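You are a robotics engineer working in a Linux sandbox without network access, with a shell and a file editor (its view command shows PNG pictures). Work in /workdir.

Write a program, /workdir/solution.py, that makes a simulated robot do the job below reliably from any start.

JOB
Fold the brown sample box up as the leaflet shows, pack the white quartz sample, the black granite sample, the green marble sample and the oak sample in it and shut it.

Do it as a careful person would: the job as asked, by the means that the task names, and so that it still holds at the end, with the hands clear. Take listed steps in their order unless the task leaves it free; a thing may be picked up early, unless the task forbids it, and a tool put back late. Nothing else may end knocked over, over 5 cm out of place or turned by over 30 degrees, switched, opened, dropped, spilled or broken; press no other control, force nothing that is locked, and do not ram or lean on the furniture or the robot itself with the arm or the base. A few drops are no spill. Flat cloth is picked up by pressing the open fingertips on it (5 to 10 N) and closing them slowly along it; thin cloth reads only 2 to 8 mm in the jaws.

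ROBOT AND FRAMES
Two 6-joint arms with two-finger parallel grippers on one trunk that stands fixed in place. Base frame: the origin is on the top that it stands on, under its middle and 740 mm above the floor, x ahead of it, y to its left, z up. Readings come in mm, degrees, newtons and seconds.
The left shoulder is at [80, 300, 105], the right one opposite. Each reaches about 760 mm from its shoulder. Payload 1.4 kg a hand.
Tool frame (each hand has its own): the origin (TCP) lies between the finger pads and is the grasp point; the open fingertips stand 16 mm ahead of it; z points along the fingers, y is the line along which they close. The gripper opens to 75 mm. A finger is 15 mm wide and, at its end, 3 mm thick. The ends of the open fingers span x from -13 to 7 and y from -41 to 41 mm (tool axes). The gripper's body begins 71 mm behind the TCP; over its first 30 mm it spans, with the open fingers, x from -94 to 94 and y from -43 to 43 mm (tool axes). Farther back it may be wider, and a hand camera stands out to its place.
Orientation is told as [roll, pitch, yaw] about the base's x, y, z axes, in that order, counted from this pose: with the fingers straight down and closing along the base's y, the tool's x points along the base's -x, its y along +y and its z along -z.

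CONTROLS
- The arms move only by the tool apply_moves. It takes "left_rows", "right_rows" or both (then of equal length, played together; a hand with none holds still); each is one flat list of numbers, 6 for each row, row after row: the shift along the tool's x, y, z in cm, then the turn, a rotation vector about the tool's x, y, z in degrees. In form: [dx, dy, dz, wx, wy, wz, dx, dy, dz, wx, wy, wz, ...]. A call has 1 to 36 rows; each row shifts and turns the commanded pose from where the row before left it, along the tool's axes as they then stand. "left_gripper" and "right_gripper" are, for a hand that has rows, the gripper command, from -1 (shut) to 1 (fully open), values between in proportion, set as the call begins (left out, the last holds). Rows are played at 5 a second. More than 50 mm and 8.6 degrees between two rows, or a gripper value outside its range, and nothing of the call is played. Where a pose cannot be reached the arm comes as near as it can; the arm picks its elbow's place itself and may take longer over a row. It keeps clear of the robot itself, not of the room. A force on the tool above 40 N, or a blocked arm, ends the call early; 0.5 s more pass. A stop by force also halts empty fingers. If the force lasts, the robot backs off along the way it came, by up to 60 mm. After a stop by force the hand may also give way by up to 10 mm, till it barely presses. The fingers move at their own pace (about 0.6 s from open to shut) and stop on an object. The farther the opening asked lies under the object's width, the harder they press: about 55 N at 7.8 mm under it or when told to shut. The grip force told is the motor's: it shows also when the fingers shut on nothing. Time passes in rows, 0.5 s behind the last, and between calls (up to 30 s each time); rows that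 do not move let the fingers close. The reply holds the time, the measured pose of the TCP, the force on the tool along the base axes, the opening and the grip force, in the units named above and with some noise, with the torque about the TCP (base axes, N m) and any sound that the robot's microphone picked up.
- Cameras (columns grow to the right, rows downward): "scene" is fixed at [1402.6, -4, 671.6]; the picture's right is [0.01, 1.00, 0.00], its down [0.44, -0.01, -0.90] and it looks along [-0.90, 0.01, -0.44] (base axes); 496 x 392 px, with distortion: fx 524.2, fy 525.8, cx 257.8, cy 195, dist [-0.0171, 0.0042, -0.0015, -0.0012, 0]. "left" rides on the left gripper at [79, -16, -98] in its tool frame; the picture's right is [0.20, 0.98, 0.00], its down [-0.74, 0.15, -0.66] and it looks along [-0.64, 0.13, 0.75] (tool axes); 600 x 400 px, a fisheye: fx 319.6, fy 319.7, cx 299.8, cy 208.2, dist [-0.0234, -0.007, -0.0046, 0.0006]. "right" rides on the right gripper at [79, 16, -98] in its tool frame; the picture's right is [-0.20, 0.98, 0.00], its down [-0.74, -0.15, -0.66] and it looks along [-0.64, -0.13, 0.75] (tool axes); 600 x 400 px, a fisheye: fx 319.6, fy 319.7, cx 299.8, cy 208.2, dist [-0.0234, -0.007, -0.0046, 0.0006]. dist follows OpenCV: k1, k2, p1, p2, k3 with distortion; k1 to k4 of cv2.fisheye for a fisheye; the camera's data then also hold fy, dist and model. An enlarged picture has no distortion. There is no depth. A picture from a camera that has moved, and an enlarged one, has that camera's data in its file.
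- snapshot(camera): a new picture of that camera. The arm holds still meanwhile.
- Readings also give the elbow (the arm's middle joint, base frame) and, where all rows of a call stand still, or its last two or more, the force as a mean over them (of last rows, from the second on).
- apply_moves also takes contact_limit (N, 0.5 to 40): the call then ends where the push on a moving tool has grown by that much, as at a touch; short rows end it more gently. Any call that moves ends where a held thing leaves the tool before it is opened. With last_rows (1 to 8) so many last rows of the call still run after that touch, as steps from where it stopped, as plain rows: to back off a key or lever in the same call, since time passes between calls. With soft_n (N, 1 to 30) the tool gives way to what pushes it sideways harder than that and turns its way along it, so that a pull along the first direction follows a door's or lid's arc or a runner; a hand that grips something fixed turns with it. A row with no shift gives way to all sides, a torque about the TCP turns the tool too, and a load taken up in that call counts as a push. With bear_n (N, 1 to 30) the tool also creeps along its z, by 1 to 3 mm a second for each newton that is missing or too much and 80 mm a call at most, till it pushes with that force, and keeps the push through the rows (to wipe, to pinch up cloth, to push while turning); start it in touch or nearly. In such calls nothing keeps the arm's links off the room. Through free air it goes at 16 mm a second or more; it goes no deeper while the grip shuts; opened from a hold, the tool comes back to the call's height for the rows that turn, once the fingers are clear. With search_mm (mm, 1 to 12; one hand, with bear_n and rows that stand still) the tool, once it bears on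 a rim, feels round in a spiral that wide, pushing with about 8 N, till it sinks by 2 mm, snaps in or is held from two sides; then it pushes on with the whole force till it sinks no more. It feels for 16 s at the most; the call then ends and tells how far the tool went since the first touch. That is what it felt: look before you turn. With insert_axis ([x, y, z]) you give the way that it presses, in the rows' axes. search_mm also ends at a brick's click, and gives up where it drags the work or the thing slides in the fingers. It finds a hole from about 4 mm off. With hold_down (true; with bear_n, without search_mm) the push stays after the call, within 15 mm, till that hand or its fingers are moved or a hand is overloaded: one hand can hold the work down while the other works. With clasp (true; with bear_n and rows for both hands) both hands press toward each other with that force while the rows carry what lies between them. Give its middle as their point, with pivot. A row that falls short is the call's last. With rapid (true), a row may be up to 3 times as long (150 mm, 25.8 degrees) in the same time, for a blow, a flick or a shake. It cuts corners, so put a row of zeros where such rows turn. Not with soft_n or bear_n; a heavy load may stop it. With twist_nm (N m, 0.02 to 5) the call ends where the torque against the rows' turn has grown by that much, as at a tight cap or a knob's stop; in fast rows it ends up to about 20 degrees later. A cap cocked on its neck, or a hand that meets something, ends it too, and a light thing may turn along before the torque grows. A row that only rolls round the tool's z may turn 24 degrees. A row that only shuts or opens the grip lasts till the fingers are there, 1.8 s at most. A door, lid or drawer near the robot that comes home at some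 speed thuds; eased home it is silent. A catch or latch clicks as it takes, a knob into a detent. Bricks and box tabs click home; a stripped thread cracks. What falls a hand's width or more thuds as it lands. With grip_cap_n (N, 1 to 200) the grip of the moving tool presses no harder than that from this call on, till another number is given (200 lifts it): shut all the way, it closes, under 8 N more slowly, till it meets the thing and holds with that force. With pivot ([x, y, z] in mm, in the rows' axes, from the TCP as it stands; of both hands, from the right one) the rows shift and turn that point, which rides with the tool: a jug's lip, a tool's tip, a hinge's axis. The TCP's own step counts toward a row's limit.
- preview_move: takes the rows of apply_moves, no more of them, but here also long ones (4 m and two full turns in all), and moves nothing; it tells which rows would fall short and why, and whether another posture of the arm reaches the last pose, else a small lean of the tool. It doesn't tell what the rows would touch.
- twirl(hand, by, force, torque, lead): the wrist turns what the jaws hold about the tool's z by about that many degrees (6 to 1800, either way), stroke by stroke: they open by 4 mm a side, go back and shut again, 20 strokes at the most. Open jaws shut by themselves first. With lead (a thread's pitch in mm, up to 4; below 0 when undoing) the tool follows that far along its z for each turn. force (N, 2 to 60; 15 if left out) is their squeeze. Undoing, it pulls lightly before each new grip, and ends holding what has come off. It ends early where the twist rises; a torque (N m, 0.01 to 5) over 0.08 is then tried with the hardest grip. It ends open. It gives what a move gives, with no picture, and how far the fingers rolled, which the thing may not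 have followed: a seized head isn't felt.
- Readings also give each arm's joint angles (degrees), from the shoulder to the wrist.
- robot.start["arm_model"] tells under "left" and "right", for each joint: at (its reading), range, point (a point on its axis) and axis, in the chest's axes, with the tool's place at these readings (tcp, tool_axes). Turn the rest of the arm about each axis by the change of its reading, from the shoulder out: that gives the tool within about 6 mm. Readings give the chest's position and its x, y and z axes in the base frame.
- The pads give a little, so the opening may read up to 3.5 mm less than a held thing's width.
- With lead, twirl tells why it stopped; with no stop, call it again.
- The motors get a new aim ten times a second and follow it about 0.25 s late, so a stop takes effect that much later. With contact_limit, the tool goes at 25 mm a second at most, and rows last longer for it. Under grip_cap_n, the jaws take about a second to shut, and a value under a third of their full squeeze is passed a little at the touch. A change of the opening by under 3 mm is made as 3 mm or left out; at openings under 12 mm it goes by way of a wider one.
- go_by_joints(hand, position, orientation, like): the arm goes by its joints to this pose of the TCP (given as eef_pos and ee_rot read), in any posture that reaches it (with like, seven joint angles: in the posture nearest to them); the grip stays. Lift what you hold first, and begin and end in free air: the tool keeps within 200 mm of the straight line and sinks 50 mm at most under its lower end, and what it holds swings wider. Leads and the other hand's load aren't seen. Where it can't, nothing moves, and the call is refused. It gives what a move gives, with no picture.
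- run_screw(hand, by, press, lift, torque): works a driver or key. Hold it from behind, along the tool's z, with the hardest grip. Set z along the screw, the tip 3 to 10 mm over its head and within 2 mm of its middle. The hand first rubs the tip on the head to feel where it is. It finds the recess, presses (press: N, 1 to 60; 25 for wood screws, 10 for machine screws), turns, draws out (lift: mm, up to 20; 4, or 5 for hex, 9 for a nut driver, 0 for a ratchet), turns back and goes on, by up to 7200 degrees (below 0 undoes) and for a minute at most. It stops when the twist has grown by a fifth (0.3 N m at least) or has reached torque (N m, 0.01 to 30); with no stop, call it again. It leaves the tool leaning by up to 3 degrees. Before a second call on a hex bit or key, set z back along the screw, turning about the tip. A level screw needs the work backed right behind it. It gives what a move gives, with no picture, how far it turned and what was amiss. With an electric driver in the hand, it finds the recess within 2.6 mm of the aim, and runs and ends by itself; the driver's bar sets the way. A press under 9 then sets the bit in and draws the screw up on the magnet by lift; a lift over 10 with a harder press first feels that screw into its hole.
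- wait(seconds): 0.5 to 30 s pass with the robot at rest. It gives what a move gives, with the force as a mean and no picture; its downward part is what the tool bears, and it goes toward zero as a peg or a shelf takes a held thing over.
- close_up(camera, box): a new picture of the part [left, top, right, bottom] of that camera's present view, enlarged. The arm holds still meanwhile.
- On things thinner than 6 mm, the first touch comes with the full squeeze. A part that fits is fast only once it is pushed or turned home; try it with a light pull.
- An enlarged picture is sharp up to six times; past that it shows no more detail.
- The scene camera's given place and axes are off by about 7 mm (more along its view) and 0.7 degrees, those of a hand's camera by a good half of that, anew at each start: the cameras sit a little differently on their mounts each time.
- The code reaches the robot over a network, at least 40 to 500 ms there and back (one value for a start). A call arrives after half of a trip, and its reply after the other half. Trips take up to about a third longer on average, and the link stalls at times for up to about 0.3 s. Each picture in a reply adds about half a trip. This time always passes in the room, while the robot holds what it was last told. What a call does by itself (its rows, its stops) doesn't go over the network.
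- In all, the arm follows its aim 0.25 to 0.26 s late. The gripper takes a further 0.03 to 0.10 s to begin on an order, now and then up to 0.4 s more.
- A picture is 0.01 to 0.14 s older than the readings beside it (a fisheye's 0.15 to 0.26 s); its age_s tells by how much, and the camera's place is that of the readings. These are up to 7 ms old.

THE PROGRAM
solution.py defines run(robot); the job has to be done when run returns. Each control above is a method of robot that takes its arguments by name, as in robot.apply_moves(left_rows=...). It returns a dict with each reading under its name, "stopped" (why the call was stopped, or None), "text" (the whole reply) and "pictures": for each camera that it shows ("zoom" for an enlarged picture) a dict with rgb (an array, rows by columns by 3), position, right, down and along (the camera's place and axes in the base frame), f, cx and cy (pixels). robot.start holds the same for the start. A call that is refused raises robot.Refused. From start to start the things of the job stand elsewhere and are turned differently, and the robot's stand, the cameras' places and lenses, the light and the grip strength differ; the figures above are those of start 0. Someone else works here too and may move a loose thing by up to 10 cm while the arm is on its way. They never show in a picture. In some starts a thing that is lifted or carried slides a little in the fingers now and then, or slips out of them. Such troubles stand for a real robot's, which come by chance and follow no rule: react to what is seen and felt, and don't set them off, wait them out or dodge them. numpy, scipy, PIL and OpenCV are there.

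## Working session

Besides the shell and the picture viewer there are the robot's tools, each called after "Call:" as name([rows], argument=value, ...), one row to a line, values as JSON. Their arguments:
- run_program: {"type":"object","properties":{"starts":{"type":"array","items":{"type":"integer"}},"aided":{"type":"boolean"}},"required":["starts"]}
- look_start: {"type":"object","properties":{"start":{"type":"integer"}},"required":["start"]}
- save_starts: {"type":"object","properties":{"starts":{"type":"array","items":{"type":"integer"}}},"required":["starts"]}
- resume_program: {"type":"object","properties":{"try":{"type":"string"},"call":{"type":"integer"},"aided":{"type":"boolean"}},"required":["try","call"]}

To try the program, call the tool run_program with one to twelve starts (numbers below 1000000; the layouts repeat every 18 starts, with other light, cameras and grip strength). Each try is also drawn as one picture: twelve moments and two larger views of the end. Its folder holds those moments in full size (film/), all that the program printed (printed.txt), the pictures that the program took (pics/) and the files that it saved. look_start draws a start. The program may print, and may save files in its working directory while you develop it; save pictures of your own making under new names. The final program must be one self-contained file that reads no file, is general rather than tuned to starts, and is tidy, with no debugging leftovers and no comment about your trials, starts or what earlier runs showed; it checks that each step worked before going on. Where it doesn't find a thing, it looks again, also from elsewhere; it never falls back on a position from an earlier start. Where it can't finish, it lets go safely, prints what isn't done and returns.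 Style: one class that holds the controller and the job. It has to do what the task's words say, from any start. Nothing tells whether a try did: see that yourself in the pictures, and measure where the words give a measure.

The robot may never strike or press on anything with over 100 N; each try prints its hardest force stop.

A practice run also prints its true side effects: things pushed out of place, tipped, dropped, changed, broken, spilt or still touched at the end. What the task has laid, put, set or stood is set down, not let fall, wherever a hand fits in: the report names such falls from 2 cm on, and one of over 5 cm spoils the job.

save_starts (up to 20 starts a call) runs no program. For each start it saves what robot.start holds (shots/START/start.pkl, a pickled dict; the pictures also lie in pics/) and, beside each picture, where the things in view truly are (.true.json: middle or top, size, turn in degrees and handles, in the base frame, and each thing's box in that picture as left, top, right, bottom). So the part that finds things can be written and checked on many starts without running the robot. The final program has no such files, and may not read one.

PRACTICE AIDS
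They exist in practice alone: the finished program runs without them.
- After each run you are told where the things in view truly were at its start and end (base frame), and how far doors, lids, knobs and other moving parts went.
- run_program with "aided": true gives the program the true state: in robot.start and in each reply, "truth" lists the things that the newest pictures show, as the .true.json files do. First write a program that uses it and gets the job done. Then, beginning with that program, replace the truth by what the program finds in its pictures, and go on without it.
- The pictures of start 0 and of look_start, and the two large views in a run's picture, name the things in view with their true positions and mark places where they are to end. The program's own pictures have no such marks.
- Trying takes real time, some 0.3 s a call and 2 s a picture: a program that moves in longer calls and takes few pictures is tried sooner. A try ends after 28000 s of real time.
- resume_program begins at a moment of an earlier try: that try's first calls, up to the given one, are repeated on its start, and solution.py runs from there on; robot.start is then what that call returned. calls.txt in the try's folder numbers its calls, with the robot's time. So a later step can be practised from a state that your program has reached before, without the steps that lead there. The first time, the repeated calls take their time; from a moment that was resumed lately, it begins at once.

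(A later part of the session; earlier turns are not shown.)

```bash
cd /workdir; cat src/g_fold.py
```

```text
    # -------------------------------------------------------------------------------- working on the box

    def work(self, *aims, mm=30., still=0):
        """Takes the working hand through aims in the box's frame, while the other one holds the box."""
        if self.rehearsal is not None:
            self.rehearsal += aims
            return
        ways = {self.worker: [self.in_room(aim._replace(tip=aim.tip + self.level * UP)) for aim in aims]}
        if self.holding:
            ways[OTHER[self.worker]] = [bearing(self.holding, aim.push) for aim in ways[self.worker]]
        self.move(ways, mm, still)

    def pause(self, seconds):
        if self.rehearsal is None:
            self.call('wait', seconds=seconds)

    def height_reached(self):
        return 0. if self.rehearsal is not None else self.pose(self.worker)[0][2] - self.level

    def land(self, aim):
        """Sets the working hand down on the table. Its heights then count from where it has felt the table."""
        self.work(raised(aim, 20), raised(aim, 8), raised(aim, 2), raised(aim, -5))
        self.level = self.height_reached()

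    def hold_lid(self, angle, force):
        if self.rehearsal is None:
            aim = self.in_room(behind_lid(0, 90, angle, push=-force * UP))
            self.holding = aim._replace(axes=self.holding.axes)

    # -------------------------------------------------------------------------------- the manoeuvres
    # They are written in the box's frame. A style is one way to hold the hand for them.

    def riding(self, aim, goal):
        """The aims of a hand that rides along with the box to a goal."""
        axes, origin = frame_of(self.place)
        way = self.place + shift_to(goal, self.place) * np.linspace(0, 1, 11)[:, None]
        aims = carried(carried(aim, *frame_of(way)), axes.T, -origin @ axes)._replace(jaws=np.full(len(way), aim.jaws))
        return [picked(aims, index) for index in range(len(way))]

    def arrive(self, goal, doubts):
        if self.rehearsal is None:
            self.place = np.array(goal)
            self.doubt(PLACE, doubts)

    def drag(self, goal, y, heading, side):
        """Slides the flat blank with the fingertips pressed on it. They slip a little, so they go farther than it is to."""
        touch, shift = Aim(np.array([0, y, CARD]), tool(heading, 20, heading + side)), (goal - self.place) * [1, 1, 0] @ frame_of(self.place)[0]
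        way = shift / (length(shift) + .1)
        end = touch._replace(tip=touch.tip + 1.1 * shift + 6 * way)
        self.work(raised(touch, 75))
        self.work(raised(touch, 20), raised(touch, 6), touch, touch._replace(push=-9 * UP))
        self.work(touch._replace(push=3.5 * way - 9 * UP), end._replace(push=3.5 * way - 9 * UP), mm=8, still=1)
        self.work(end._replace(push=-6 * UP), end, raised(end, 10), raised(end, 75))
        self.arrive(goal, 2 * [5 + length(shift) / 8] + [3])

    def carry(self, goal, wall, way, lean):
        """Slides the box over the table by one of its walls."""
        opened, aims = on_wall(wall, way, lean, 32), self.riding(on_wall(wall, way, lean), goal)
        self.work(raised(opened, 50))
        self.work(opened, mm=15)
        self.work(aims[0], still=3)
        self.work(*aims[1:], mm=15)
        opened = self.riding(opened, goal)[-1]
        self.work(opened, still=2)
        self.work(raised(opened, 50))
        self.arrive(goal, (6, 6, 3))

    def fold_side(self, sign, flip):
        """Bends a side up by a pad's friction on its edge till a fingertip gets under it, then far beyond square."""
        at = across(sign * HALF * EX, sign * EX, flip)
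        if self.angles[f'{NAME[sign]} side'] < 40:
            self.work(at(WALL + 7, 65, 40, 4.5))
            self.land(at(WALL + 7, 0, 40, 4.5))
            self.work(at(WALL + 7, 0, 40, 4.5, (0, -3)), at(WALL - 2, 0, 40, 4.5, (-7, -4)), at(WALL - 4, 0, 40, 4.5, (-15, -6)))
            for angle, lift in ((17, 4.4), (30, 5.3)):
                self.work(swept(at, WALL - 4, angle, 4.5 - angle / 3, 15, lift), mm=4)
            self.work(at(WALL - 4, 13, 40, 0, (-3, 0)), at(WALL + 7, 13, 40, 4.5), at(WALL + 7, -3, 40, 10), mm=7)
            self.work(at(WALL + 7, 0, 40, 10, (0, -2)), at(WALL - 2, 0, 40, 10, (-6, -2)))
            self.work(at(WALL - 4, 0, 40, 10, (-11, -2)))
            for angle, force in ((25, 11), (45, 8), (60, 5)):
                self.work(swept(at, WALL - 4, angle, 10 - angle / 6, force, 5.3), mm=4)
        else:
            self.work(at(45, 80, 16))
            self.work(at(45, 30, 16))
        self.work(at(13, 37, 16, 0, (-5, 0)), at(-10, 36, 16, 4, (-4, -1)), at(-29, 30, 16, 8, (-4.5, -2)), mm=6)
        self.pause(8)
        self.work(at(-26, 40, 16, 8), at(20, 60, 16, 4), at(30, 80, 16))

    def nudge_side(self, sign, flip):
        at = across(sign * HALF * EX, sign * EX, flip)
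        self.work(at(35, 80, 0))
        self.work(at(35, 36, 0), at(6, 36, 0), at(6, 36, 0, 0, (-1, 0)), at(30, 45, 0), at(30, 80, 0), mm=10)

    def fold_ear(self, sign, end):
        """Sweeps an ear round with one finger, pinches it toward its side wall, and sets that wall upright again.
        The finger leans so as to push low down: a push on the ear's top would tip the wall in and jam the ear."""
        crease, out, on = np.array([sign * HALF, end * EAR_CREASE, 0.]), sign * EX, end * EY

        def at(x, y, high=30., jaws=46., lean=0., push=ZERO):
            return by_finger(crease + out * x + on * (y + 6) + high * UP, tool(90 * end, lean, 90 - 90 * sign), jaws, sign * end, push)

        def round_at(angle):
            (c, s), inward, upward = cos_sin(angle), np.clip(angle / 45 - 1, 0, 1), np.clip(angle / 90 - .5, 0, 1)
            return at(7 + 5 * inward - (46 - 6 * inward) * s, (45 - 9 * inward) * c + 1.5, 20 + 10 * upward, 46, 18 - 18 * upward,
                      -1.5 * (out * c + on * s) * np.clip(angle / 30, 0, 1))

        first = min(self.angles[f'{NAME[sign]} {END[end]} ear'] - 32, 40)
        self.work(raised(round_at(first), 58))
        self.work(*map(round_at, np.linspace(first, 135, 12)), mm=9)
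        self.work(at(-22, -38, jaws=24), mm=10, still=2)
        self.work(at(-5, -40, jaws=8)._replace(jaws=5 if end > 0 else 12), mm=10, still=5)
        self.work(at(-26, -25), at(-26, -25, 62), at(-24, -48, 62), at(-24, -48, 36), at(-44, -48, 36), at(-44, -48, 80), mm=12)

    def crease_top(self, flip):
        """Bends the inner wall up by its edge and back over the front wall, which creases the wall's top."""
        at, edge = across(-HALF * EY, -EY, flip), -HALF - FRONT_END
        self.work(at(edge + 7, 65, 40, 4.5))
        self.land(at(edge + 7, 0, 40, 4.5))
        self.work(at(edge + 7, 0, 40, 4.5, (0, -3)), at(edge - 2, 0, 40, 4.5, (-7, -4)), at(edge - 3, 0, 40, 4.5, (-11, -5)))
        for far, high, lean, push in ((95, 14, 2, (-10, 0)), (87, 33, 0, (-7, 0)), (72, 49, 0, (-6.5, -1.5)), (55, 52, -3, (-6, -2.5))):
            self.work(at(far, high, 40, lean, push), mm=4)
        for bend, push in ((95, (-4.5, -3)), (110, (-3.5, -3.5)), (125, (-2.5, -4))):
            self.work(at(*on_strip(12, bend, 35), 8, 0, push), mm=6)
        self.pause(6)
        self.work(at(45, 62, 8), at(85, 70, 8), at(90, 90, 8), mm=12)

    def raise_front(self, flip):
        """Takes the front wall up by the inner wall, which stands on it."""
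        at = across(-HALF * EY, -EY, flip)
        first, bend = self.angles['front wall'], self.angles['wall top'] + self.angles['inner wall']

        def held(wall, strip, jaws=0., force=0.):
            (c, s), (far, high) = cos_sin(wall), 26 * np.array(cos_sin(strip))
            return at(WALL * c + far, WALL * s + high + CARD / 2, jaws, 0, (-force * s, force * c), 0)

        self.work(raised(held(first, first + bend, 44), 50))
        self.work(held(first, first + bend, 44), mm=15)
        self.work(held(first, 90), still=3)
        for angle in np.linspace(first, 90, 7)[1:]:
            self.work(held(angle, 90, 0, 4), mm=8)
        self.pause(5)
        self.work(held(70, 90, 0, 2), held(45, 90), mm=10)
        self.work(held(45, 95, 44), still=2)
        self.work(raised(held(45, 95, 44), 45))

    def lock_front(self, flip):
        """Rolls the inner wall over the ears with one finger, pinches it to the front wall and draws its tabs home."""
        at = across(-HALF * EY + 12 * tool(90 * flip - 90)[:, 0], -EY, flip)
        first, bend = self.angles['front wall'], self.angles['wall top'] + self.angles['inner wall']

        def inner(far, high, jaws=52, push=(0, 0)):
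            return at(far, high, jaws, 0, push, -1)

        def astride(high, jaws, down=0):
            return at(-3.3 - max(jaws - 12, 0) / 2, high, jaws, 0, (0, -down), 0)

        if first < 80 or bend < 150:
            far, high = on_strip(first, bend, 33)
            self.work(inner(far + 25, 110))
            self.work(inner(far + 25, high), mm=15)
            self.work(inner(far, high), mm=8)
            for wall, more, push in ((38, 58, (-1, 0)), (55, 62, (-1, 0)), (70, 66, (-1, -.5)), (85, 72, (-1, -1.5)),
                                     (88, 88, (0, -4)), (88, 104, (0, -5)), (88, 118, (.5, -5))):
                if wall > min(first + 5, 86):
                    self.work(inner(*on_strip(wall, max(more, bend + 5), 37), push=push), mm=6)
            self.work(inner(-36, 30, 46, (0, -7)), mm=5)
            self.work(inner(-30, 26, 38, (0, -7)), mm=5)
        else:
            self.work(astride(85, 38))
        for _ in range(4):
            self.work(astride(22, 24, 4), mm=15, still=1)
            self.work(astride(22, 12, 4), still=2)
            self.work(astride(10, 24, 2), still=2)
            if self.height_reached() < 18:
                break
        else:
            raise RuntimeError('the inner wall does not come down')
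        self.work(astride(8, 18), still=2)
        self.work(astride(8, 12), still=2)
        self.heard = ''
        for self.squeeze in (16, 8, 12, 8, 12):
            self.work(astride(20, 16), still=1)
            self.work(astride(20, 0), still=6)
            self.work(astride(10, 0, 14), mm=4)
            self.work(astride(6, 16), still=2)
            if 'click' in self.heard:
                break
        self.squeeze, top = FULL_GRIP, Aim(np.array([0, 5.5 - HALF, WALL + 2]), tool(90 * flip - 90))
        self.work(astride(8, 26), still=1)
        self.work(astride(80, 26), mm=15)
        self.work(raised(top, 30), still=2)
        self.work(raised(top, 8), top, top._replace(push=-17 * UP), mm=8)
        self.work(raised(top, 5), raised(top, 45))
        if self.rehearsal is None:
            if 'click' not in self.heard:
                raise RuntimeError('the tabs have not clicked home')
            self.locked = True

    def raise_back(self, way, lean):
        """Tips the box back by its front wall. That creases the back wall, which then holds the lid up."""
        grip = partial(on_wall, FRONT, way, lean)
        self.work(raised(grip(36), 50))
        self.work(grip(36), mm=15)
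        self.work(grip(), still=3)
        self.work(*[raised(grip(tilt=tilt), -3) for tilt in range(10, 91, 10)], mm=12)
        self.pause(8)
        self.work(*[raised(grip(tilt=tilt), -1) for tilt in range(75, -1, -15)], mm=15)
        self.work(grip(36), still=2)
        self.work(raised(grip(36), 50))

    def roll_wing(self, sign, slant):
        """Takes a wing of the raised lid between the fingers and rolls it up."""
        back, lid = self.angles['back wall'], self.angles['lid']
        high, (c_slant, s_slant) = max(back, 44 - lid), cos_sin(slant)

        def at(back, angle, jaws=0., twist=0.):
            (origin, along, inward), (c, s) = on_lid(back, lid), cos_sin(angle)
            out = sign * EX * c + inward * s
            return Aim(origin + along * (226 - LID_CREASE) + sign * WING_CREASE * EX + 23 * out,
                       fingers(-along * c_slant - out * s_slant, -out), jaws, ZERO, -sign * twist * along)

        first = np.clip(self.angles[f'{NAME[sign]} lid wing'], 0, 60)
        self.work(drawn_back(at(back, first, 40), 55))
        self.work(at(back, first, 40), mm=15)
        self.work(at(back, first), still=3)
        self.work(at(high, first), *[at(high, angle, twist=.15) for angle in np.linspace(first, 130, 7)[1:]])
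        self.pause(3)
        self.work(at(high, 110), at(high, 90), at(back, 76))
        self.work(at(back, 76, 24), still=2)
        self.work(drawn_back(at(back, 76, 24), 55))

    def roll_flap(self, way, slant):
        """Rolls the lid's flap up. It is left short of square: its spring is what keeps the lid shut."""
        back, lid, (c_slant, s_slant) = self.angles['back wall'], self.angles['lid'], cos_sin(slant)

        def at(back, angle, jaws=0., twist=0.):
            (origin, along, inward), (c, s) = on_lid(back, lid), cos_sin(angle)
            out = along * c + inward * s
            return Aim(origin + along * (FLAP_CREASE - LID_CREASE) + 14 * out - 5 * way * EX,
                       fingers(-out * c_slant - way * EX * s_slant, -way * EX), jaws, ZERO, twist * EX)

        first = np.clip(self.angles['lid flap'], 0, 45)
        self.work(drawn_back(at(back, first, 40), 55))
        self.work(at(back, first, 40), mm=15)
        self.work(at(back, first), still=3)
        self.work(*[at(back + t * (4 - lid - back), first + t * (112 - first), twist=.15) for t in np.linspace(0, 1, 9)[1:]], mm=15)
        self.pause(8)
        self.work(at(9 - lid, 85), at(20 - lid, 65))
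        self.work(at(20 - lid, 60, 44), still=2)
        self.work(drawn_back(at(24 - lid, 58, 44), 55))

    def press_wing(self, sign, heading, lean):
        """Presses a wing flat onto the lid, so that it springs back to a little more than square."""
        axes = tool(heading, lean, 90 - 90 * sign)

        def at(far, high, push=ZERO):
            return Aim(np.array([sign * (WING_CREASE + far), 205, high]), axes, 0., push)

        self.work(at(40, 75))
        self.work(at(40, 22))
        self.work(at(10, 25, -sign * EX), at(-5, 27, -2 * sign * EX), at(-20, 22, -2 * sign * EX - 2 * UP), at(-27, 7, -6 * UP), mm=7)
        self.pause(2)
        self.work(at(-15, 30), at(10, 75), mm=12)

    def put_in(self, slot, heading, lean):
        held = Aim(np.array([*slot, CARD + GRIP_HEIGHT]), tool(heading, lean, heading + 180))
        self.work(raised(held, 62))
        self.work(raised(held, 22), raised(held, 8), raised(held, 3), raised(held, -1.5), mm=15)
        self.work(held._replace(jaws=54), still=2)
        self.work(raised(held, 70)._replace(jaws=54))

    def shut_lid(self, heading, toward_front, x):
        """Bends the flap in while the other hand, which holds the lid ajar, lowers it."""
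        axes = tool(heading, 50, toward_front)

        def at(lid, angle, far, force=0., off=0.):
            (origin, along, inward), (c, s) = on_lid(90, lid), cos_sin(angle)
            out, into = along * c + inward * s, inward * c - along * s
            return Aim(origin + along * (FLAP_CREASE - LID_CREASE) + far * out - (4 + off) * into + x * EX, axes, 0., force * into)

        self.work(at(70, 60, 28, off=25))
        self.work(at(70, 60, 28), at(70, 80, 28, 2), at(70, 106, 28, 3.5), mm=8)
        self.hold_lid(78, 2)
        self.work(at(78, 104, 22, 4), mm=6)
        self.hold_lid(80, 2)
        self.work(at(78, 104, 16, off=30), mm=10)
        self.hold_lid(86, 3)
        self.work(raised(drawn_back(at(78, 104, 16, off=30), 30), 20))

    def press_lid(self, flip):
        """Presses with one finger on the lid and one on the front wall, which leaves the lid flush."""
        at = across(-HALF * EY, -EY, flip)
        self.work(at(-2, 100, 24))
        self.work(at(-2, 62, 24), at(-2, WALL + 3, 24), at(-2, WALL + 1, 24, 0, (0, -5)), mm=8)
        self.work(at(-2, 60, 24), at(-2, 100, 24))
```

```bash
cd /workdir; cat src/h_job.py; cat dev/z.py dev/zm.py dev/mock.py dev/mk.sh dev/res.sh dev/off.py dev/t_chain.py dev/last.sh
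```

```text
    # -------------------------------------------------------------------------------- the steps

    def front_steps(self, angles):
        """Like the other lists of steps, this gives them in groups. Within a group their order is free."""
        flips, on_floor = either_hand((1, -1)), partial(presses, [(0, 25)], 15)
        beside = {sign: partial(presses, [(-25 * sign, 0)], 15) for sign in NAME}
        yield [Step(f'fold the {name} side up', partial(self.fold_side, sign), flips, beside[sign], {f'{name} side': (78, 69)})
               for sign, name in NAME.items() if max(angles[f'{name} {which} ear'] for which in END.values()) < 25]
        yield [Step(f'fold the {name} {which} ear in', partial(self.fold_ear, sign, end), either_hand(),
                    partial(presses, [(-35 * sign, -20 * end)], 12), {f'{name} {which} ear': (88, 72) if end < 0 else (93, 84)})
               for (sign, name), (end, which) in product(NAME.items(), END.items())]
        if angles['front wall'] < 22:
            yield [Step('crease the wall top', self.crease_top, flips, on_floor, {'wall top': (62, 35)})]
            yield [Step('fold the front wall up', self.raise_front, flips, partial(presses, [(0, 5)], 15),
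                        {'front wall': (45, 22), 'wall top': (50, 0), 'left side': (79, 0), 'right side': (79, 0)})]
        yield [Step(words, partial(self.nudge_side, sign), flips, beside[sign], {f'{name} side': (79, 75)}) for sign, name in NAME.items()
               if self.tries[words := f'set the {name} side upright'] <= self.tries['lock the front wall']]
        yield [Step('lock the front wall', self.lock_front, flips, on_floor, {name: (angle, 999) for name, angle in LOCKED.items()})]

    def lid_steps(self, angles):
        on_floor = partial(presses, [(0, -40), (0, -5)], 12)
        wings = [Step(f'bend the {name} wing', partial(self.roll_wing, sign), either_hand((0, 15, 30)), on_floor,
                      {f'{name} lid wing': (70, 55), 'back wall': (38, 0)}) for sign, name in NAME.items()]
        flap = Step('bend the flap', self.roll_flap, either_hand((1, -1), (0, 20)), on_floor, {'lid flap': (58, 40), 'back wall': (22, -9)})
        if not all(is_done(step, angles) for step in wings + [flap]):
            yield [Step('fold the back wall up', self.raise_back, either_hand((1, -1), (20, 35, 50)), None, {'back wall': (38, 25)})]
        yield wings
        yield [flap]
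        yield [Step(f'set the {name} wing', partial(self.press_wing, sign), either_hand((0, 90, 180, 270), (0, 15, 25)),
                    lambda angles, sign=sign: presses([(-40 * sign, 112)], 12, {**angles, 'back wall': 0, 'lid': 0}),
                    {f'{name} lid wing': (98, 88), 'back wall': (15, -9)}) for sign, name in NAME.items()]

    def grip_on(self, name, hand, lean):
        """The best grip on a sample with this hand, for putting it down at this lean, and the room that it has."""
        x, y, yaw = self.samples[name]
        turns = list(product((0, 12), yaw + np.arange(0, 360, 90)))
        grips = [Aim(np.array([x, y, TRAY_FLOOR + GRIP_HEIGHT]), tool(turn, lean + more, turn + 180), 62.) for more, turn in turns]
        rooms = self.room_of(hand, stacked([stacked([raised(grip, 40), raised(grip, 70)]) for grip in grips]), ZERO)[0]
        reach, middles, _ = bulk(hand, stacked(grips))
        others = np.array([(*place[:2], TRAY_FLOOR) for other, place in self.samples.items() if other != name] + [999 * UP])
        rooms = np.min([rooms, 3 * reach, gap_to_robot(middles), 2 * gap_between(middles, RADII, others, np.full(len(others), 26)) + 5], 0)
        best = np.argmax(rooms.clip(max=ENOUGH) + rooms / 10 - np.array(turns)[:, 0] / 2)
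        return rooms[best], grips[best]

    def packing_steps(self, angles):
        for name in [name for name in SLOTS if name not in self.packed]:
            styles = {}
            for hand, lean in product(HANDS, PICK_LEANS):
                if self.grip_on(name, hand, lean)[0] > LEAST:
                    for heading in (0, 90, 180, 270):
                        if clear_of_box(Aim(np.array([*SLOTS[name], CARD + GRIP_HEIGHT]), tool(heading, lean, heading + 180), 54.), angles) > 1:
                            styles.setdefault(hand, []).append((heading, lean))
            if not styles:
                raise RuntimeError(f'no hand reaches the {name} sample')
            yield [Step(f'pack the {name} sample', partial(self.put_in, SLOTS[name]), styles, None, {}, name)]

    def shutting_steps(self, angles):
        styles = [(heading, to, 90 + to) for heading in range(0, 360, 45) for to in (-60, -90, -120)]
        ajar = {**angles, 'back wall': 90, 'lid': 70, 'lid flap': 100}
        step = Step('shut the lid', self.shut_lid, {'left': styles}, lid_lifts, {'back wall': (90, 80), 'lid': (88, 80), 'lid flap': (90, None)})
        gaps = clear_of_box(self.rehearse(step, ajar).aims['left'], ajar)[:, 3]
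        yield [step._replace(styles=dict.fromkeys(HANDS, [style for style, gap in zip(styles, gaps) if gap > 0]))]
        yield [Step('press the lid home', self.press_lid, either_hand((1, -1)), None, {'lid': (90, 88)})]

    def groups_left(self):
        """The groups of steps still to do, each with the angles that those before it will leave."""
        angles = self.angles
        for groups in [self.front_steps] * (not self.locked) + [self.lid_steps, self.packing_steps, self.shutting_steps]:
            for group in groups(angles):
                if group := [step for step in group if step.sample or not is_done(step, angles)]:
                    yield group, angles
                    angles = reduce(after, group, angles)

    def plans_left(self):
        return [self.rehearse(step, reduce(after, group[:index], angles)) for group, angles in self.groups_left() for index, step in enumerate(group)]

    # -------------------------------------------------------------------------------- the job

    def get_ready(self):
        """Draws the hands in, and finds the box, the samples and what else is on the table."""
        self.lenses = {camera: self.shot_of(camera, picture) for camera, picture in self.reading['pictures'].items()}
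        for hand in HANDS:
            self.resync(hand)
        self.move({hand: [drawn_in(hand, SIDE[hand] * azimuth_of(self.aim[hand].tip - FOOT[hand]))] for hand in HANDS})
        shots = [self.lenses[hand] for hand in HANDS] + self.survey()
        self.map_table(shots)
        self.find_box(shots)
        self.map_table(shots + self.find_samples(list(SLOTS)))

    def make_room(self, group):
        """Slides the box to where the hands can do one of these steps, unless they can where it is. Gives that step's plan."""
        plans, goal = [self.rehearse(step, self.angles) for step in group], None
        for _ in range(8):
            rooms = [self.room_for(plan, self.place) for plan in plans]
            room, plan = max(rooms), plans[np.argmax(rooms)]
            if room >= FAIR and (goal is None or not self.handles()):
                return plan
            if goal is None:
                chains = [self.plans_left()] if self.handles() else [[plan] for plan in plans]
                goal = max(map(self.find_place, chains), key=lambda found: found[1])[0]
                if room >= LEAST and (goal is None or max(self.room_for(plan, goal) for plan in plans) < room + 3):
                    return plan
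                if goal is None:
                    raise RuntimeError('there is no room for it')
            if room >= LEAST and apart(goal, self.place) < 20:
                return plan
            self.carry_out(self.move_toward(goal))
            self.inspect([])
        raise RuntimeError('the box does not get to its place')

    def box_has_stayed(self, *cameras):
        place = self.place
        self.track([self.snap(camera) for camera in cameras])
        return apart(self.place, place) < 15

    def fetch(self, name, hand, lean):
        """Picks a sample up, after a look at it from just above."""
        for _ in range(3):
            grip = self.grip_on(name, hand, lean)[1]
            self.go_to({hand: raised(grip, 70)})
            blocks = self.blocks_in(self.snap(hand), grip.tip, 24)
            if not blocks or not looks_like(blocks[0][1], name, self.packed):
                self.find_samples([name for name in SLOTS if name not in self.packed])
                raise RuntimeError(f'the {name} sample is not where it was')
            self.samples[name] = blocks[0][0]
            grip, hover = self.grip_on(name, hand, lean)[1], grip
            if length(grip.tip - hover.tip) < 10 and length(turn_of(grip.axes.T @ hover.axes)) < 20:
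                break
        self.move({hand: [raised(grip, 30), raised(grip, 10), grip]}, mm=15)
        self.move({hand: [grip._replace(jaws=0.)]}, still=4)
        self.carrying = name
        self.move({hand: [raised(grip, 62)._replace(jaws=0.)]}, mm=20)
        if abs(self.jaws(hand) - SAMPLE) > 5:
            raise RuntimeError(f'the {name} sample is not in the hand')

    def carry_out(self, plan):
        """Does a step with the hands that have the most room for it. They look before they touch the box."""
        choice = self.choose(plan, self.place)
        if not choice.hand:
            raise RuntimeError(f'there is no room to {plan.step.words}')
        self.worker, self.level, helper = choice.hand, 0., OTHER[choice.hand]
        if plan.step.sample:
            self.fetch(plan.step.sample, self.worker, choice.style[1])
        if choice.hold:
            hold = [picked(choice.hold, index) for index in range(len(choice.hold.tip))]
            self.go_to({helper: self.in_room(hold[0])})
            if not self.box_has_stayed('scene', helper):
                raise RuntimeError('the box has been moved')
            self.move({helper: [self.in_room(aim) for aim in hold[1:]]}, mm=20)
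            self.holding = self.aim[helper]
            if plan.step.holds is lid_lifts:
                self.angles = {**self.angles, 'back wall': 90, 'lid': 70}
        self.go_to({self.worker: self.in_room(picked(choice.aims, 0))})
        if not self.box_has_stayed(*['scene'] * (not self.holding), self.worker):
            raise RuntimeError('the box has been moved')
        plan.step.script(*choice.style)
        if self.holding:
            hold, self.holding = self.holding, None
            self.move({helper: [raised(hold, 0), raised(hold, 80 - hold.tip[2])]})

    def back_off(self):
        """After a mishap: eases the hands, frees them from the card and takes them up."""
        self.holding, self.squeeze = None, FULL_GRIP
        for hand in sorted(HANDS, key=lambda hand: hand != self.worker):
            aim = Aim(*self.pose(hand), self.aim[hand].jaws if self.carrying else max(self.aim[hand].jaws, 24))
            with suppress(RuntimeError):
                if aim.tip[2] < 150:
                    self.move({hand: [aim]}, still=2)
                    self.move({hand: [raised(drawn_back(aim, 25), 10), raised(drawn_back(aim, 40), max(20, 65 - aim.tip[2]))]}, mm=15)
            self.resync(hand)

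    def attempt(self, group):
        """Does one step of a group and measures what has come of it."""
        step, creases = group[0], []
        try:
            plan = self.make_room(group)
            step = plan.step
            creases = [name for name, (_, least) in step.result.items() if least is not None]
            self.carry_out(plan)
            self.angles = after(self.angles, step)
        except RuntimeError as trouble:
            print(f'Trying to {step.words}: {trouble}.')
            self.back_off()
        self.tries[step.words] += 1
        self.inspect([name for name in creases if not (self.locked and name in LOCKED)])
        if step.sample:
            self.check_packed(step.sample)

    def check_packed(self, name):
        self.carrying = None
        self.packed.append(name)
        del self.samples[name]

    def run(self):
        words = 'find the box and the samples'
        try:
            self.get_ready()
            while group := next(self.groups_left(), [None])[0]:
                words = max((step.words for step in group), key=self.tries.__getitem__)
                if self.tries[words] >= MOST_TRIES:
                    raise RuntimeError('it has not worked in several tries')
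                self.attempt(group)
        except (RuntimeError, self.robot.Refused) as trouble:
            print(f'Not done: could not {words} or go on from there, since {trouble}.')
            self.back_off()
        with suppress(RuntimeError):
            self.go_to({})


def run(robot):
    BoxPacker(robot).run()

# ---- development only
import pickle,zlib,base64,time,traceback,os
STATE=None; OVERRIDE=True; VERBOSE=True; STOP_AT=None; TRIES=2; MOVES=6; MOCK=False; FRESH=False; STAY=False
np.set_printoptions(precision=1,suppress=True,linewidth=220)
def AB(k): return ''.join(w[0] for w in k.split()).upper() if k not in('lid','lid flap') else k[-4:].strip()
def FM(v): return ','.join(f'{x:.0f}' for x in v)
class Z(BoxPacker):
    def __init__(s,robot):
        BoxPacker.__init__(s,robot); s.things={}; s.ncall=0; s.log=[]; s.tag='start'; s.fresh={}; s.resumed=False; s.shown={}
        if STATE:
            st=pickle.loads(zlib.decompress(base64.b64decode(STATE))); s.__dict__.update(st); s.resumed=True; s.ncall=NCALL; s.fresh={}
            s.aim={h:Aim(*a) for h,a in s.aim.items()}; s.lenses={k:Shot(*v) for k,v in s.lenses.items()}
            for k in ('to_thing','to_tall','to_void'): setattr(s,k,getattr(s,k).astype(float))
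        s.truth(robot.start); s.cpu=time.process_time()
    def say(s,*a): print(f"[{s.ncall} {s.reading['time_s']:.0f}s]",*a)
    def truth(s,r):
        t=r.get('truth')
        for x in (t['things'] if isinstance(t, dict) else t or []):
            k=x['name'].replace('brown sample box', '').strip() or 'box'; s.things[k]=x; s.fresh[k]=s.ncall
    def call(s,control,**k):
        r=BoxPacker.call(s,control,**k); s.ncall+=1; s.truth(r)
        if r.get('stopped'): s.say('STOPPED',r['stopped'])
        if 'short by' in r['text']: s.say([l for l in r['text'].split('\n') if 'short' in l])
        for l in r['text'].split('\n'):
            if l.startswith('heard'): s.say(l)
        if r.get('pictures'):
            s.log.append(dict(n=s.ncall,tag=s.tag,camera=k['camera'],reading={k:v for k,v in s.reading.items() if k not in('pictures','truth','text')},things=dict(s.things),fresh=dict(s.fresh),
                 state=s.state(),doubts=s.doubts.astype(np.float32),mount=dict(s.mount),samples=dict(s.samples),packed=list(s.packed)))
        return r
    def true_place(s):
        b=s.things.get('box'); return np.array([*b['centre'][:2],b['yaw']],float) if b else s.place
    def true_angles(s): return {k:s.things[k]['now'] if k in s.things else s.angles[k] for k in CREASES}
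    def follow(s,shots):
        if MOCK: return [Fit(50,.5,200,s.state(),None) for _ in shots]
        fits=BoxPacker.follow(s,shots); s.lastfits=' '.join(f'{q.camera[0]}{f.match:.2f}/{f.shown:.0f}' for q,f in zip(shots,fits)); return fits
    def compare(s,tag,creases=CREASES):
        if 'box' not in s.things: return s.say(tag,FM(s.place),getattr(s,'lastfits',''),*[f'{AB(k)} {s.angles[k]:.0f}' for k in creases if creases is not CREASES])
        if MOCK: return
        B,o=frame_of(s.place); e=shift_to(s.place,s.true_place()); T=s.true_angles(); bad=[k for k in CREASES if abs(T[k]-s.angles[k])>10]
        s.say(tag,'at',FM(s.true_place()),'err',FM(e),getattr(s,'lastfits',''),*[f"{AB(k)} {s.angles[k]:.0f}/{T[k]:.0f}" for k in CREASES if k in bad or creases is not CREASES and k in creases])
        if OVERRIDE and s.fresh.get('box',-9)>=s.ncall-3:
            if length(e*[1,1,2])>22: s.say('OVERRIDE place'); s.place=s.true_place(); s.doubt(PLACE,(4,4,2))
            if tag=='inspect':
                if [k for k in bad if k in creases]: s.say('OVERRIDE angles')
                s.angles={**s.angles,**{k:T[k] for k in bad}}
    def track(s,shots): BoxPacker.track(s,shots); s.compare('track')
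    def measure(s,creases,shots):
        if MOCK: return True
        r=BoxPacker.measure(s,creases,shots); s.say('measure',r,len(shots),s.lastfits,*[f'{AB(k)} {s.angles[k]:.0f}' for k in creases]); return r
    def inspect(s,creases):
        s.tag='after '+s.tag.replace('after ',''); BoxPacker.inspect(s,creases); s.compare('inspect',creases)
    def get_ready(s):
        if s.resumed and FRESH:
            s.sent={h:s.read(h) for h in HANDS}; s.aim={h:Aim(*s.pose(h),s.jaws(h)) for h in HANDS}
            for h in HANDS: s.resync(h)
            s.snap('scene'); s.place=s.true_place(); s.angles=s.true_angles(); s.doubt(PLACE,(5,5,2)); s.inspect([])
        if s.resumed: s.tries=[]; return
        BoxPacker.get_ready(s); s.compare('found'); s.say('mount',*s.mount.values(),'offs',*s.offset.values())
        s.say(*[f"{k} {FM(v)}"+(f" e{FM(v[:2]-s.things[k+' sample']['centre'][:2])}" if k+' sample' in s.things else '') for k,v in s.samples.items()])
    def find_place(s,plans):
        t=time.process_time(); g=BoxPacker.find_place(s,plans); s.say('goal',FM(g),f'{time.process_time()-t:.0f}s'); return g
    def make_room(s,plan):
        if not STAY: BoxPacker.make_room(s,plan)
    def carry_out(s,plan):
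        c=s.choose(plan,s.place); s.tag=plan.step.words; s.moves=getattr(s,'moves',0)+1
        if s.moves>MOVES: raise SystemExit
        s.say('DO',plan.step.words,FM(plan.step.script.args[0]) if 'move' in s.tag else '',c.hand,c.style,f'room {c.room:.0f}',f'hold {FM(c.hold.tip[-1])} z{FM(100*c.hold.axes[-1][:,2])} up{FM(100*c.hold.axes[-1][2,:2])}' if c.hold else '')
        BoxPacker.carry_out(s,plan)
    def work(s,*a,**k):
        BoxPacker.work(s,*a,**k)
        if s.rehearsal is None and VERBOSE and not MOCK: s.rep()
    def rep(s):
        B,o=frame_of(s.place); h=s.worker; T=s.true_angles() if 'box' in s.things else {}
        ch={k:v for k,v in T.items() if abs(v-s.shown.get(k,0))>2}; s.shown.update(ch); e=shift_to(s.true_place(),s.place); e[:2]=(e*[1,1,0]@B)[:2]
        s.say('  ',f"{FM((s.pose(h)[0]-o)@B)} e{FM((s.pose(h)[0]-s.aim[h].tip)@B)} F{FM(s.felt(h)@B)} op{s.jaws(h):.0f}",f"H{FM(s.felt(OTHER[h])@B)}" if s.holding else '','|',*[f'{AB(k)}={v:.0f}' for k,v in ch.items()],'| box',FM(e))
    def save(s):
        d={k:v for k,v in s.__dict__.items() if k not in('robot','reading','log','cpu','tries')}
        d['aim']={h:tuple(a) for h,a in s.aim.items()}; d['lenses']={k:tuple(v._replace(edges=None,soft=None,picture={a:b for a,b in v.picture.items() if a!='rgb'})) for k,v in s.lenses.items()}
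        for k in ('to_thing','to_tall','to_void'): d[k]=d[k].round().astype(np.int16)
        d['holding']=None
        open(f'state_{s.ncall}.txt','w').write(base64.b64encode(zlib.compress(pickle.dumps(d))).decode()); pickle.dump(s.log,open('log.pkl','wb'))
    def attempt(s,plan):
        s.save(); s.say('STEP',plan.step.words,f'cpu {time.process_time()-s.cpu:.0f}')
        if STOP_AT and STOP_AT in plan.step.words: raise SystemExit
        s.tries=getattr(s,'tries',[])+[plan.step.words]; s.moves=0
        if s.tries.count(plan.step.words)>TRIES: raise SystemExit
        BoxPacker.attempt(s,plan)
def run(robot):
    d=Z(robot)
    try: d.run()
    except SystemExit: pass
    except Exception: traceback.print_exc(file=__import__('sys').stdout)
    d.save(); d.say('END',f'cpu {time.process_time()-d.cpu:.0f}')
# mock overrides: truth instead of pictures
import sys; sys.path.insert(0,'/workdir/dev')
def _ready(s):
    g={}; exec(open('/workdir/dev/off.py').read(),g); n=s.robot.n
    s.map_table=lambda shots: g['truth_map'](s,n)
    s.find_box=lambda shots: None; s.find_samples=lambda names: []
    s.blocks_in=lambda shot,mid,reach: [(min(s.samples.values(),key=lambda p:length((p-mid)[:2])),np.zeros(4))]
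    s.save=lambda: None
    BoxPacker.get_ready(s); s.jaws=lambda h: 45 if s.carrying else s.reading[h+'_opening']
Z.get_ready=_ready
# dry run of solution.py on a perfect robot (no physics): mock.py [func] [start]
import sys,pickle,json,copy,numpy as np,os,io,contextlib
from scipy.spatial.transform import Rotation as Ro
sys.path.insert(0,'/workdir/dev'); from util import truth
D=np.diag([-1.,1,-1])
class M:
    class Refused(Exception): pass
    def __init__(s,n):
        s.start=pickle.load(open(f'/workdir/shots/{n}/start.pkl','rb')); s.r={k:v for k,v in s.start.items() if k!='pictures'}; s.r['text']=''; s.r['stopped']=None
        s.start['truth']=list(truth(n).values()); s.pics=s.start['pictures']; s.n=n
    def out(s): s.r['time_s']+=1; return copy.deepcopy(s.r)
    def go_by_joints(s,hand,position,orientation): s.r[hand+'_eef_pos']=position; s.r[hand+'_ee_rot']=orientation; return s.out()
    def apply_moves(s,**k):
        for h in('left','right'):
            if h+'_gripper' in k: s.r[h+'_opening']=(k[h+'_gripper']+1)*37.5; assert h+'_rows' in k
            if h+'_rows' in k:
                p=np.array(s.r[h+'_eef_pos'],float); R=Ro.from_euler('xyz',s.r[h+'_ee_rot'],degrees=True).as_matrix()@D
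                rows=np.reshape(k[h+'_rows'],(-1,6)); assert len(rows)<=36
                for w in rows:
                    assert np.linalg.norm(w[:3])<5 and np.linalg.norm(w[3:])<8.6
                    p=p+R@w[:3]*10; R=R@Ro.from_rotvec(np.radians(w[3:])).as_matrix()
                s.r[h+'_eef_pos']=list(p); s.r[h+'_ee_rot']=list(Ro.from_matrix(R@D).as_euler('xyz',degrees=True))
        s.r['time_s']+=len(rows)/5
        return s.out()
    def wait(s,seconds): s.r['time_s']+=seconds; return s.out()
    def snapshot(s,camera): return dict(s.out(),pictures={camera:s.pics[camera]})
    def close_up(s,camera,box): return dict(s.out(),pictures={'zoom':s.pics[camera]})
os.makedirs('/tmp/mock',exist_ok=True); os.chdir('/tmp/mock')
g={}; exec(compile(open('/workdir/solution.py').read(),'solution.py','exec'),g)
g['MOCK']=True
for n in (eval('['+sys.argv[2]+']') if len(sys.argv)>2 else [6]):
    m=M(n); print('--- start',n)
    if g.get('STATE'):
        st=pickle.loads(bytes.fromhex(g['STATE']))
        for h,(p,R) in st['sent'].items(): m.go_by_joints(h,list(p-R@g['TIP']),list(Ro.from_matrix(R@D).as_euler('xyz',degrees=True)))
        m.start=m.out()
    g[sys.argv[1] if len(sys.argv)>1 else 'run'](m); print('time %.0f'%m.r['time_s'])
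#!/bin/bash
cd /workdir/dev; cat ../src/[a-x]_*.py "$@" > ../solution.py; python3 -m py_compile ../solution.py
#!/bin/bash
# res.sh RUNGLOB STATECALL[:CALL] files...
cd /workdir/dev; run=$(ls -d ../runs/$1* | tail -1); n=${2%%:*}; c=${2##*:}; shift; shift
cat ../src/[a-x]_*.py z.py "$@" > ../solution.py; echo "NCALL=$c" >> ../solution.py; echo "STATE='$(cat $run/state_$n.txt)'" >> ../solution.py; python3 -m py_compile ../solution.py; basename $run
# offline: load src, truth maps
import sys,glob,pickle,time; sys.path.insert(0,'/workdir/dev')
from util import truth as _truth
exec(compile(''.join(open(f).read() for f in sorted(glob.glob('/workdir/src/[a-x]_*.py'))),'src','exec'))
np.set_printoptions(precision=1,suppress=True,linewidth=200)
class R0: pass
def packer(n):
    r=R0(); r.start=pickle.load(open(f'/workdir/shots/{n%18}/start.pkl','rb')); d=BoxPacker(r); d.rehearsal=None; d.angles={k:0. for k in CREASES}; return d
def rect(t,size=None):
    B,o=frame_of([*t['centre'][:2],t['yaw']]); p=(CELLS-o)@B; s=size or t['size']; return (abs(p[...,0])<s[0]/2)&(abs(p[...,1])<s[1]/2)
def truth_map(d,n,free=False):
    T=_truth(n); b=T['brown sample box']; d.place=np.array([*b['centre'][:2],b['yaw']]); d.T=T
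    c=TRAYS.get(n)
    if 'blue sample tray' not in T: T['blue sample tray']=dict(centre=c[:2],yaw=c[2],size=(180,200))
    t=T['blue sample tray']; B,o=frame_of([*t['centre'][:2],t['yaw']])
    d.samples={k:np.array([*(o+B@p)[:2],t['yaw']+y]) for k,p,y in (('white quartz',(-39,48,0),-4),('black granite',(40,-48,0),-4),('green marble',(40,48,0),4),('oak',(-39,-48,0),-3))}
    tall=rect(T['box leaflet']) if n in(5,13) else CELLS[...,0]>9999
    thing=tall|rect(T['blue sample tray']) if not free else CELLS[...,0]>9999
    void=(CELLS@toward(-50)>410) if n not in(5,13) and not free else CELLS[...,0]<-90
    d.to_tall,d.to_thing,d.to_void=distances_to(tall&(not free)),distances_to(thing),distances_to(void)
def plans(d,steps):
    out=[]; a=dict(d.angles)
    for s in steps:
        out.append(d.rehearse(s,a)); a={**a,**{k:v[0] for k,v in s.result.items()}}
    return out,a
TRAYS={3:(492,-5,45),2:(425,118,-127),4:(511,129,-11),6:(354,201,-172),7:(387,206,148),8:(462,63,143)}
from logs import load,sheet
def shots_of(d,L):
    out=[]
    for e in L:
        d.reading=e['reading']; out.append(d.shot_of(e['tag'].split()[-1],e['pic']))
    return out
def overlay(d,shot,state=None,sc=1):
    im=shot.picture['rgb'].copy(); im[shot.clear==0]=im[shot.clear==0]//2+np.array([0,60,0],np.uint8)
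    im=cv2.resize(im,None,fx=sc,fy=sc,interpolation=cv2.INTER_CUBIC)
    l,w=d.sighting(shot,d.state() if state is None else state)
    for (u,v),k in zip(l.points[w>0],l.dark[w>0]): cv2.circle(im,(int(((u+.5)*sc-.5)*8),int(((v+.5)*sc-.5)*8)),6,(255,0,0) if k else (0,0,255),-1,shift=3)
    return im
def cal(d,L,S):
    b=L[0]['things']['box']; tp=np.array([*b['centre'][:2],b['yaw']],float)
    for h in HANDS:
        m=mount_error([s for s in S if s.camera==h],75.2); d.mount[h]=ZERO if m is None else m
    d.place=tp
    for k in [5,8,6,9,0,7,10,3,4]:
        if k<len(S):
            f=d.aligned(S[k])
            if f.match>.2: d.take_in(f)
def mapim(d):
    im=np.full((*d.to_thing.shape,3),200,np.uint8); im[d.to_void<0]=40; im[d.to_thing<0]=(230,160,60); im[d.to_tall<0]=(220,40,40); im[d.tray]=(40,80,220)
    im=cv2.resize(im,None,fx=4,fy=4,interpolation=cv2.INTER_NEAREST)
    def px(p): return (int((p[1]+805)*.4),int((p[0]+305)*.4))
    B,o=frame_of(d.place)
    for p in card_points(d.angles)[1]@B.T+o: cv2.circle(im,px(p),1,(0,0,0),-1)
    for k,t in d.TT.items():
        if k in('box leaflet','blue sample tray') and 'size' in t:
            B,o=frame_of([*t['centre'][:2],t.get('yaw',0)]); cv2.polylines(im,[np.array([px(o+B@[a*t['size'][0]/2,b*t['size'][1]/2,0]) for a,b in((1,1),(1,-1),(-1,-1),(-1,1))])],True,(0,160,0),2)
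    return im[::-1,::-1]
exec(open('/workdir/dev/off.py').read())
for n in eval('['+sys.argv[1]+']'):
    d=packer(n); truth_map(d,n); P,a=plans(d,d.folding_steps()); d.angles=a; s=f'{n:2d} '; T=0
    try: P+=plans(d,[d.packing_step(k,a) for k in SLOTS]+d.shutting_steps()[:1])[0]
    except RuntimeError as e: print(n,e); continue
    for i,p in enumerate(P):
        d.angles=p.angles; r=min(d.choose(p,d.place).room,d.gap_round_box(d.place[None],p.angles,p.step.clear_to)[0])
        if r<LEAST:
            t=time.time()
            try:
                goal=d.find_place(P[i:8] if i<8 else P[i:])
                for k in range(8):
                    d.place=d.move_toward(goal).step.script.args[0]; s+='>'
                    if apart(d.place,goal)<1: break
                else: s+='STUCK'
            except RuntimeError as e: s+=f' !!{e} at {d.place} step {i}!!'; d.place=goal
            T+=time.time()-t; s+='(%d,%d,%d)'%tuple(d.place)
        c=d.choose(p,d.place); s+=' %s%d'%((c.hand or '?')[0],min(c.room,d.gap_round_box(d.place[None],p.angles,p.step.clear_to)[0]))
    print(s,'%.0fs'%T,flush=True)
#!/bin/bash
# last.sh [N lines] : printed output of the newest run
cd /workdir; date +%T; head -${1:-60} $(ls -d runs/* | tail -1)/printed.txt | cut -c1-190
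```

```bash
cd /workdir; cat > /tmp/p2.py <<'EOF'
import sys; sys.path.insert(0,'/workdir/dev')
from ed import *
import inspect as I
print(I.getsource(sub))
EOF
python3 /tmp/p2.py; cat dev/ed.py; cat dev/util.py; cat dev/t_first.py; cat dev/e39.py
```

```text
def sub(path, old, new, count=1):
    path='/workdir/src/'+path+'.py'; t=open(path).read(); assert old in t, (path, old[:70]); open(path,'w').write(t.replace(old,new,count))

def sub(path, old, new, count=1):
    path='/workdir/src/'+path+'.py'; t=open(path).read(); assert old in t, (path, old[:70]); open(path,'w').write(t.replace(old,new,count))
def between(path, start, end, new):
    path='/workdir/src/'+path+'.py'; t=open(path).read(); i=t.index(start); j=t.index(end,i) if end else len(t); open(path,'w').write(t[:i]+new+t[j:])
import numpy as np, cv2, json, pickle
def project(cam,P):
    P=np.asarray(P,float); d=P-np.asarray(cam['position'])
    x=d@np.asarray(cam['right']); y=d@np.asarray(cam['down']); z=d@np.asarray(cam['along'])
    f=cam['f']; fy=cam.get('fy',f); m=cam.get('model')
    if m=='fisheye':
        r=np.hypot(x,y)+1e-9; t=np.arctan2(r,z); k=cam['dist']; t2=t*t
        td=t*(1+t2*(k[0]+t2*(k[1]+t2*(k[2]+t2*k[3])))); a=x/r*td; b=y/r*td
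        bad=t>1.25
    else:
        zz=np.maximum(z,1e-3); a=x/zz; b=y/zz; bad=(z<=1)|(a*a+b*b>2)
        if m=='radial':
            k=cam['dist']; r2=a*a+b*b; s=1+r2*(k[0]+r2*(k[1]+r2*k[4]))
            a,b=a*s+2*k[2]*a*b+k[3]*(r2+2*a*a), b*s+k[2]*(r2+2*b*b)+2*k[3]*a*b
    u=np.where(bad,-1e4,cam['cx']+f*a); v=np.where(bad,-1e4,cam['cy']+fy*b)
    return np.stack([u,v],-1)
def warp(cam,P):
    uv=project(cam,P).astype(np.float32)
    return cv2.remap(cam['rgb'],uv[...,0],uv[...,1],cv2.INTER_CUBIC)
def start(i): return pickle.load(open(f'/workdir/shots/{i}/start.pkl','rb'))
def truth(i):
    th={}
    for c in ['scene','left','right']:
        for t in json.load(open(f'/workdir/shots/{i}/pics/000_{c}.true.json'))['things']: th[t['name']]=t
    return th
def loadpic(path):
    from PIL import Image
    c=json.load(open(path[:-4]+'.json')); c['rgb']=np.array(Image.open(path).convert('RGB')); return c
exec(open('/workdir/dev/off.py').read())
ims=[]
for n in range(18):
    d=packer(n); truth_map(d,n); S=list(d.folding_steps(d.angles))[:2]; s=f'{n:2d} {d.place} '
    for st in S:
        p=d.rehearse(st,d.angles); c=d.choose(p,d.place); a=after(st,d.angles)
        s+=f"| {c.hand} {c.room:.0f} box {d.gap_round_box(d.place[None],a,130)[0]:.0f} "
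        # nearest translation
        G=np.array([(x,y,0) for x in range(-140,141,20) for y in range(-140,141,20)],float); B,o=frame_of(d.place); G=G[np.argsort(length(G))]
        for g in G:
            pl=d.place+B@g
            if d.gap_round_box(pl[None],a,130)[0]>8 and d.slides_freely(pl) and d.reach_at(pl[None],p)[0]>10 and d.choose(p,pl).room>10: s+=f'{g[:2]}'; break
        else: s+='none'
    print(s,flush=True)
    im=np.full((*d.to_thing.shape,3),200,np.uint8); im[d.to_void<0]=40; im[d.to_thing<0]=(230,160,60); im[d.to_tall<0]=(220,40,40)
    im=cv2.resize(im,None,fx=4,fy=4,interpolation=cv2.INTER_NEAREST)
    def px(p): return (int((p[1]+805)*.4),int((p[0]+305)*.4))
    B,o=frame_of(d.place)
    for k,P in PANELS.items(): cv2.polylines(im,[np.array([px(o+B@[x,y,0]) for x,y in P.outline])],True,(0,0,200) if k=='floor' else (0,0,0),1)
    for x,y,r in MOUNTS: cv2.circle(im,px((x,y)),int(r*.4),(0,120,0),2)
    im=np.ascontiguousarray(im[::-1,::-1][100:440,140:520]); cv2.putText(im,str(n),(5,25),0,.9,(0,0,0),2); ims.append(im)
sheet(ims,6,1900)
TRIES=1; STAY=True
def exact(self,tag=''):
    if self.rehearsal is None:
        T=self.true_angles(); h=self.worker; self.say(tag,'FW %.1f WT %.1f IW %.1f sum %.1f'%(T['front wall'],T['wall top'],T['inner wall'],T['front wall']+T['wall top']+T['inner wall']),'op',self.jaws(h),'f',self.reading[f'{h}_finger_force'],'z %.1f F %.1f'%(self.pose(h)[0][2],self.felt(h)[2]))
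def squeeze(self,force,n=6):
    if self.rehearsal is None:
        self.call('apply_moves',**{f'{self.worker}_rows':[0.]*6*n,f'{self.worker}_gripper':-1.},grip_cap_n=force); exact(self,f'cap {force}')
VERBOSE=False
def tabs(self, flip):
    at = across(-HALF * EY + 12 * tool(90 * flip - 90)[:, 0], -EY, flip)
    def astride(high, jaws, push=0): return at(-3.3 - max(jaws - 12, 0) / 2, high, jaws, 0, (0, -push), 0)
    self.work(astride(80,30), still=2)
    self.work(astride(12,30), mm=15); self.work(astride(12,18), mm=15)
    for j in (11,10.3,9.6):
        self.work(astride(12,j), still=6); exact(self,f'ask {j}'); self.work(astride(12,16), still=1); exact(self,'open')
    for f in (4,7,11,16):
        self.work(astride(20,16), still=1)
        squeeze(self,f); self.work(astride(8,0,1.2*f),mm=4); exact(self,'slid'); self.work(astride(8,16), still=2); exact(self,'open')
    self.work(astride(80,20), mm=15)
def get_ready(s):
    Z0.get_ready(s)
    s.carry_out(s.rehearse(Step('tabs',partial(tabs,s),{'right':[(1,)]},partial(presses,[(0,25)],15),{}),s.angles)); raise SystemExit
Z0=Z
class Z(Z0): get_ready=get_ready
```

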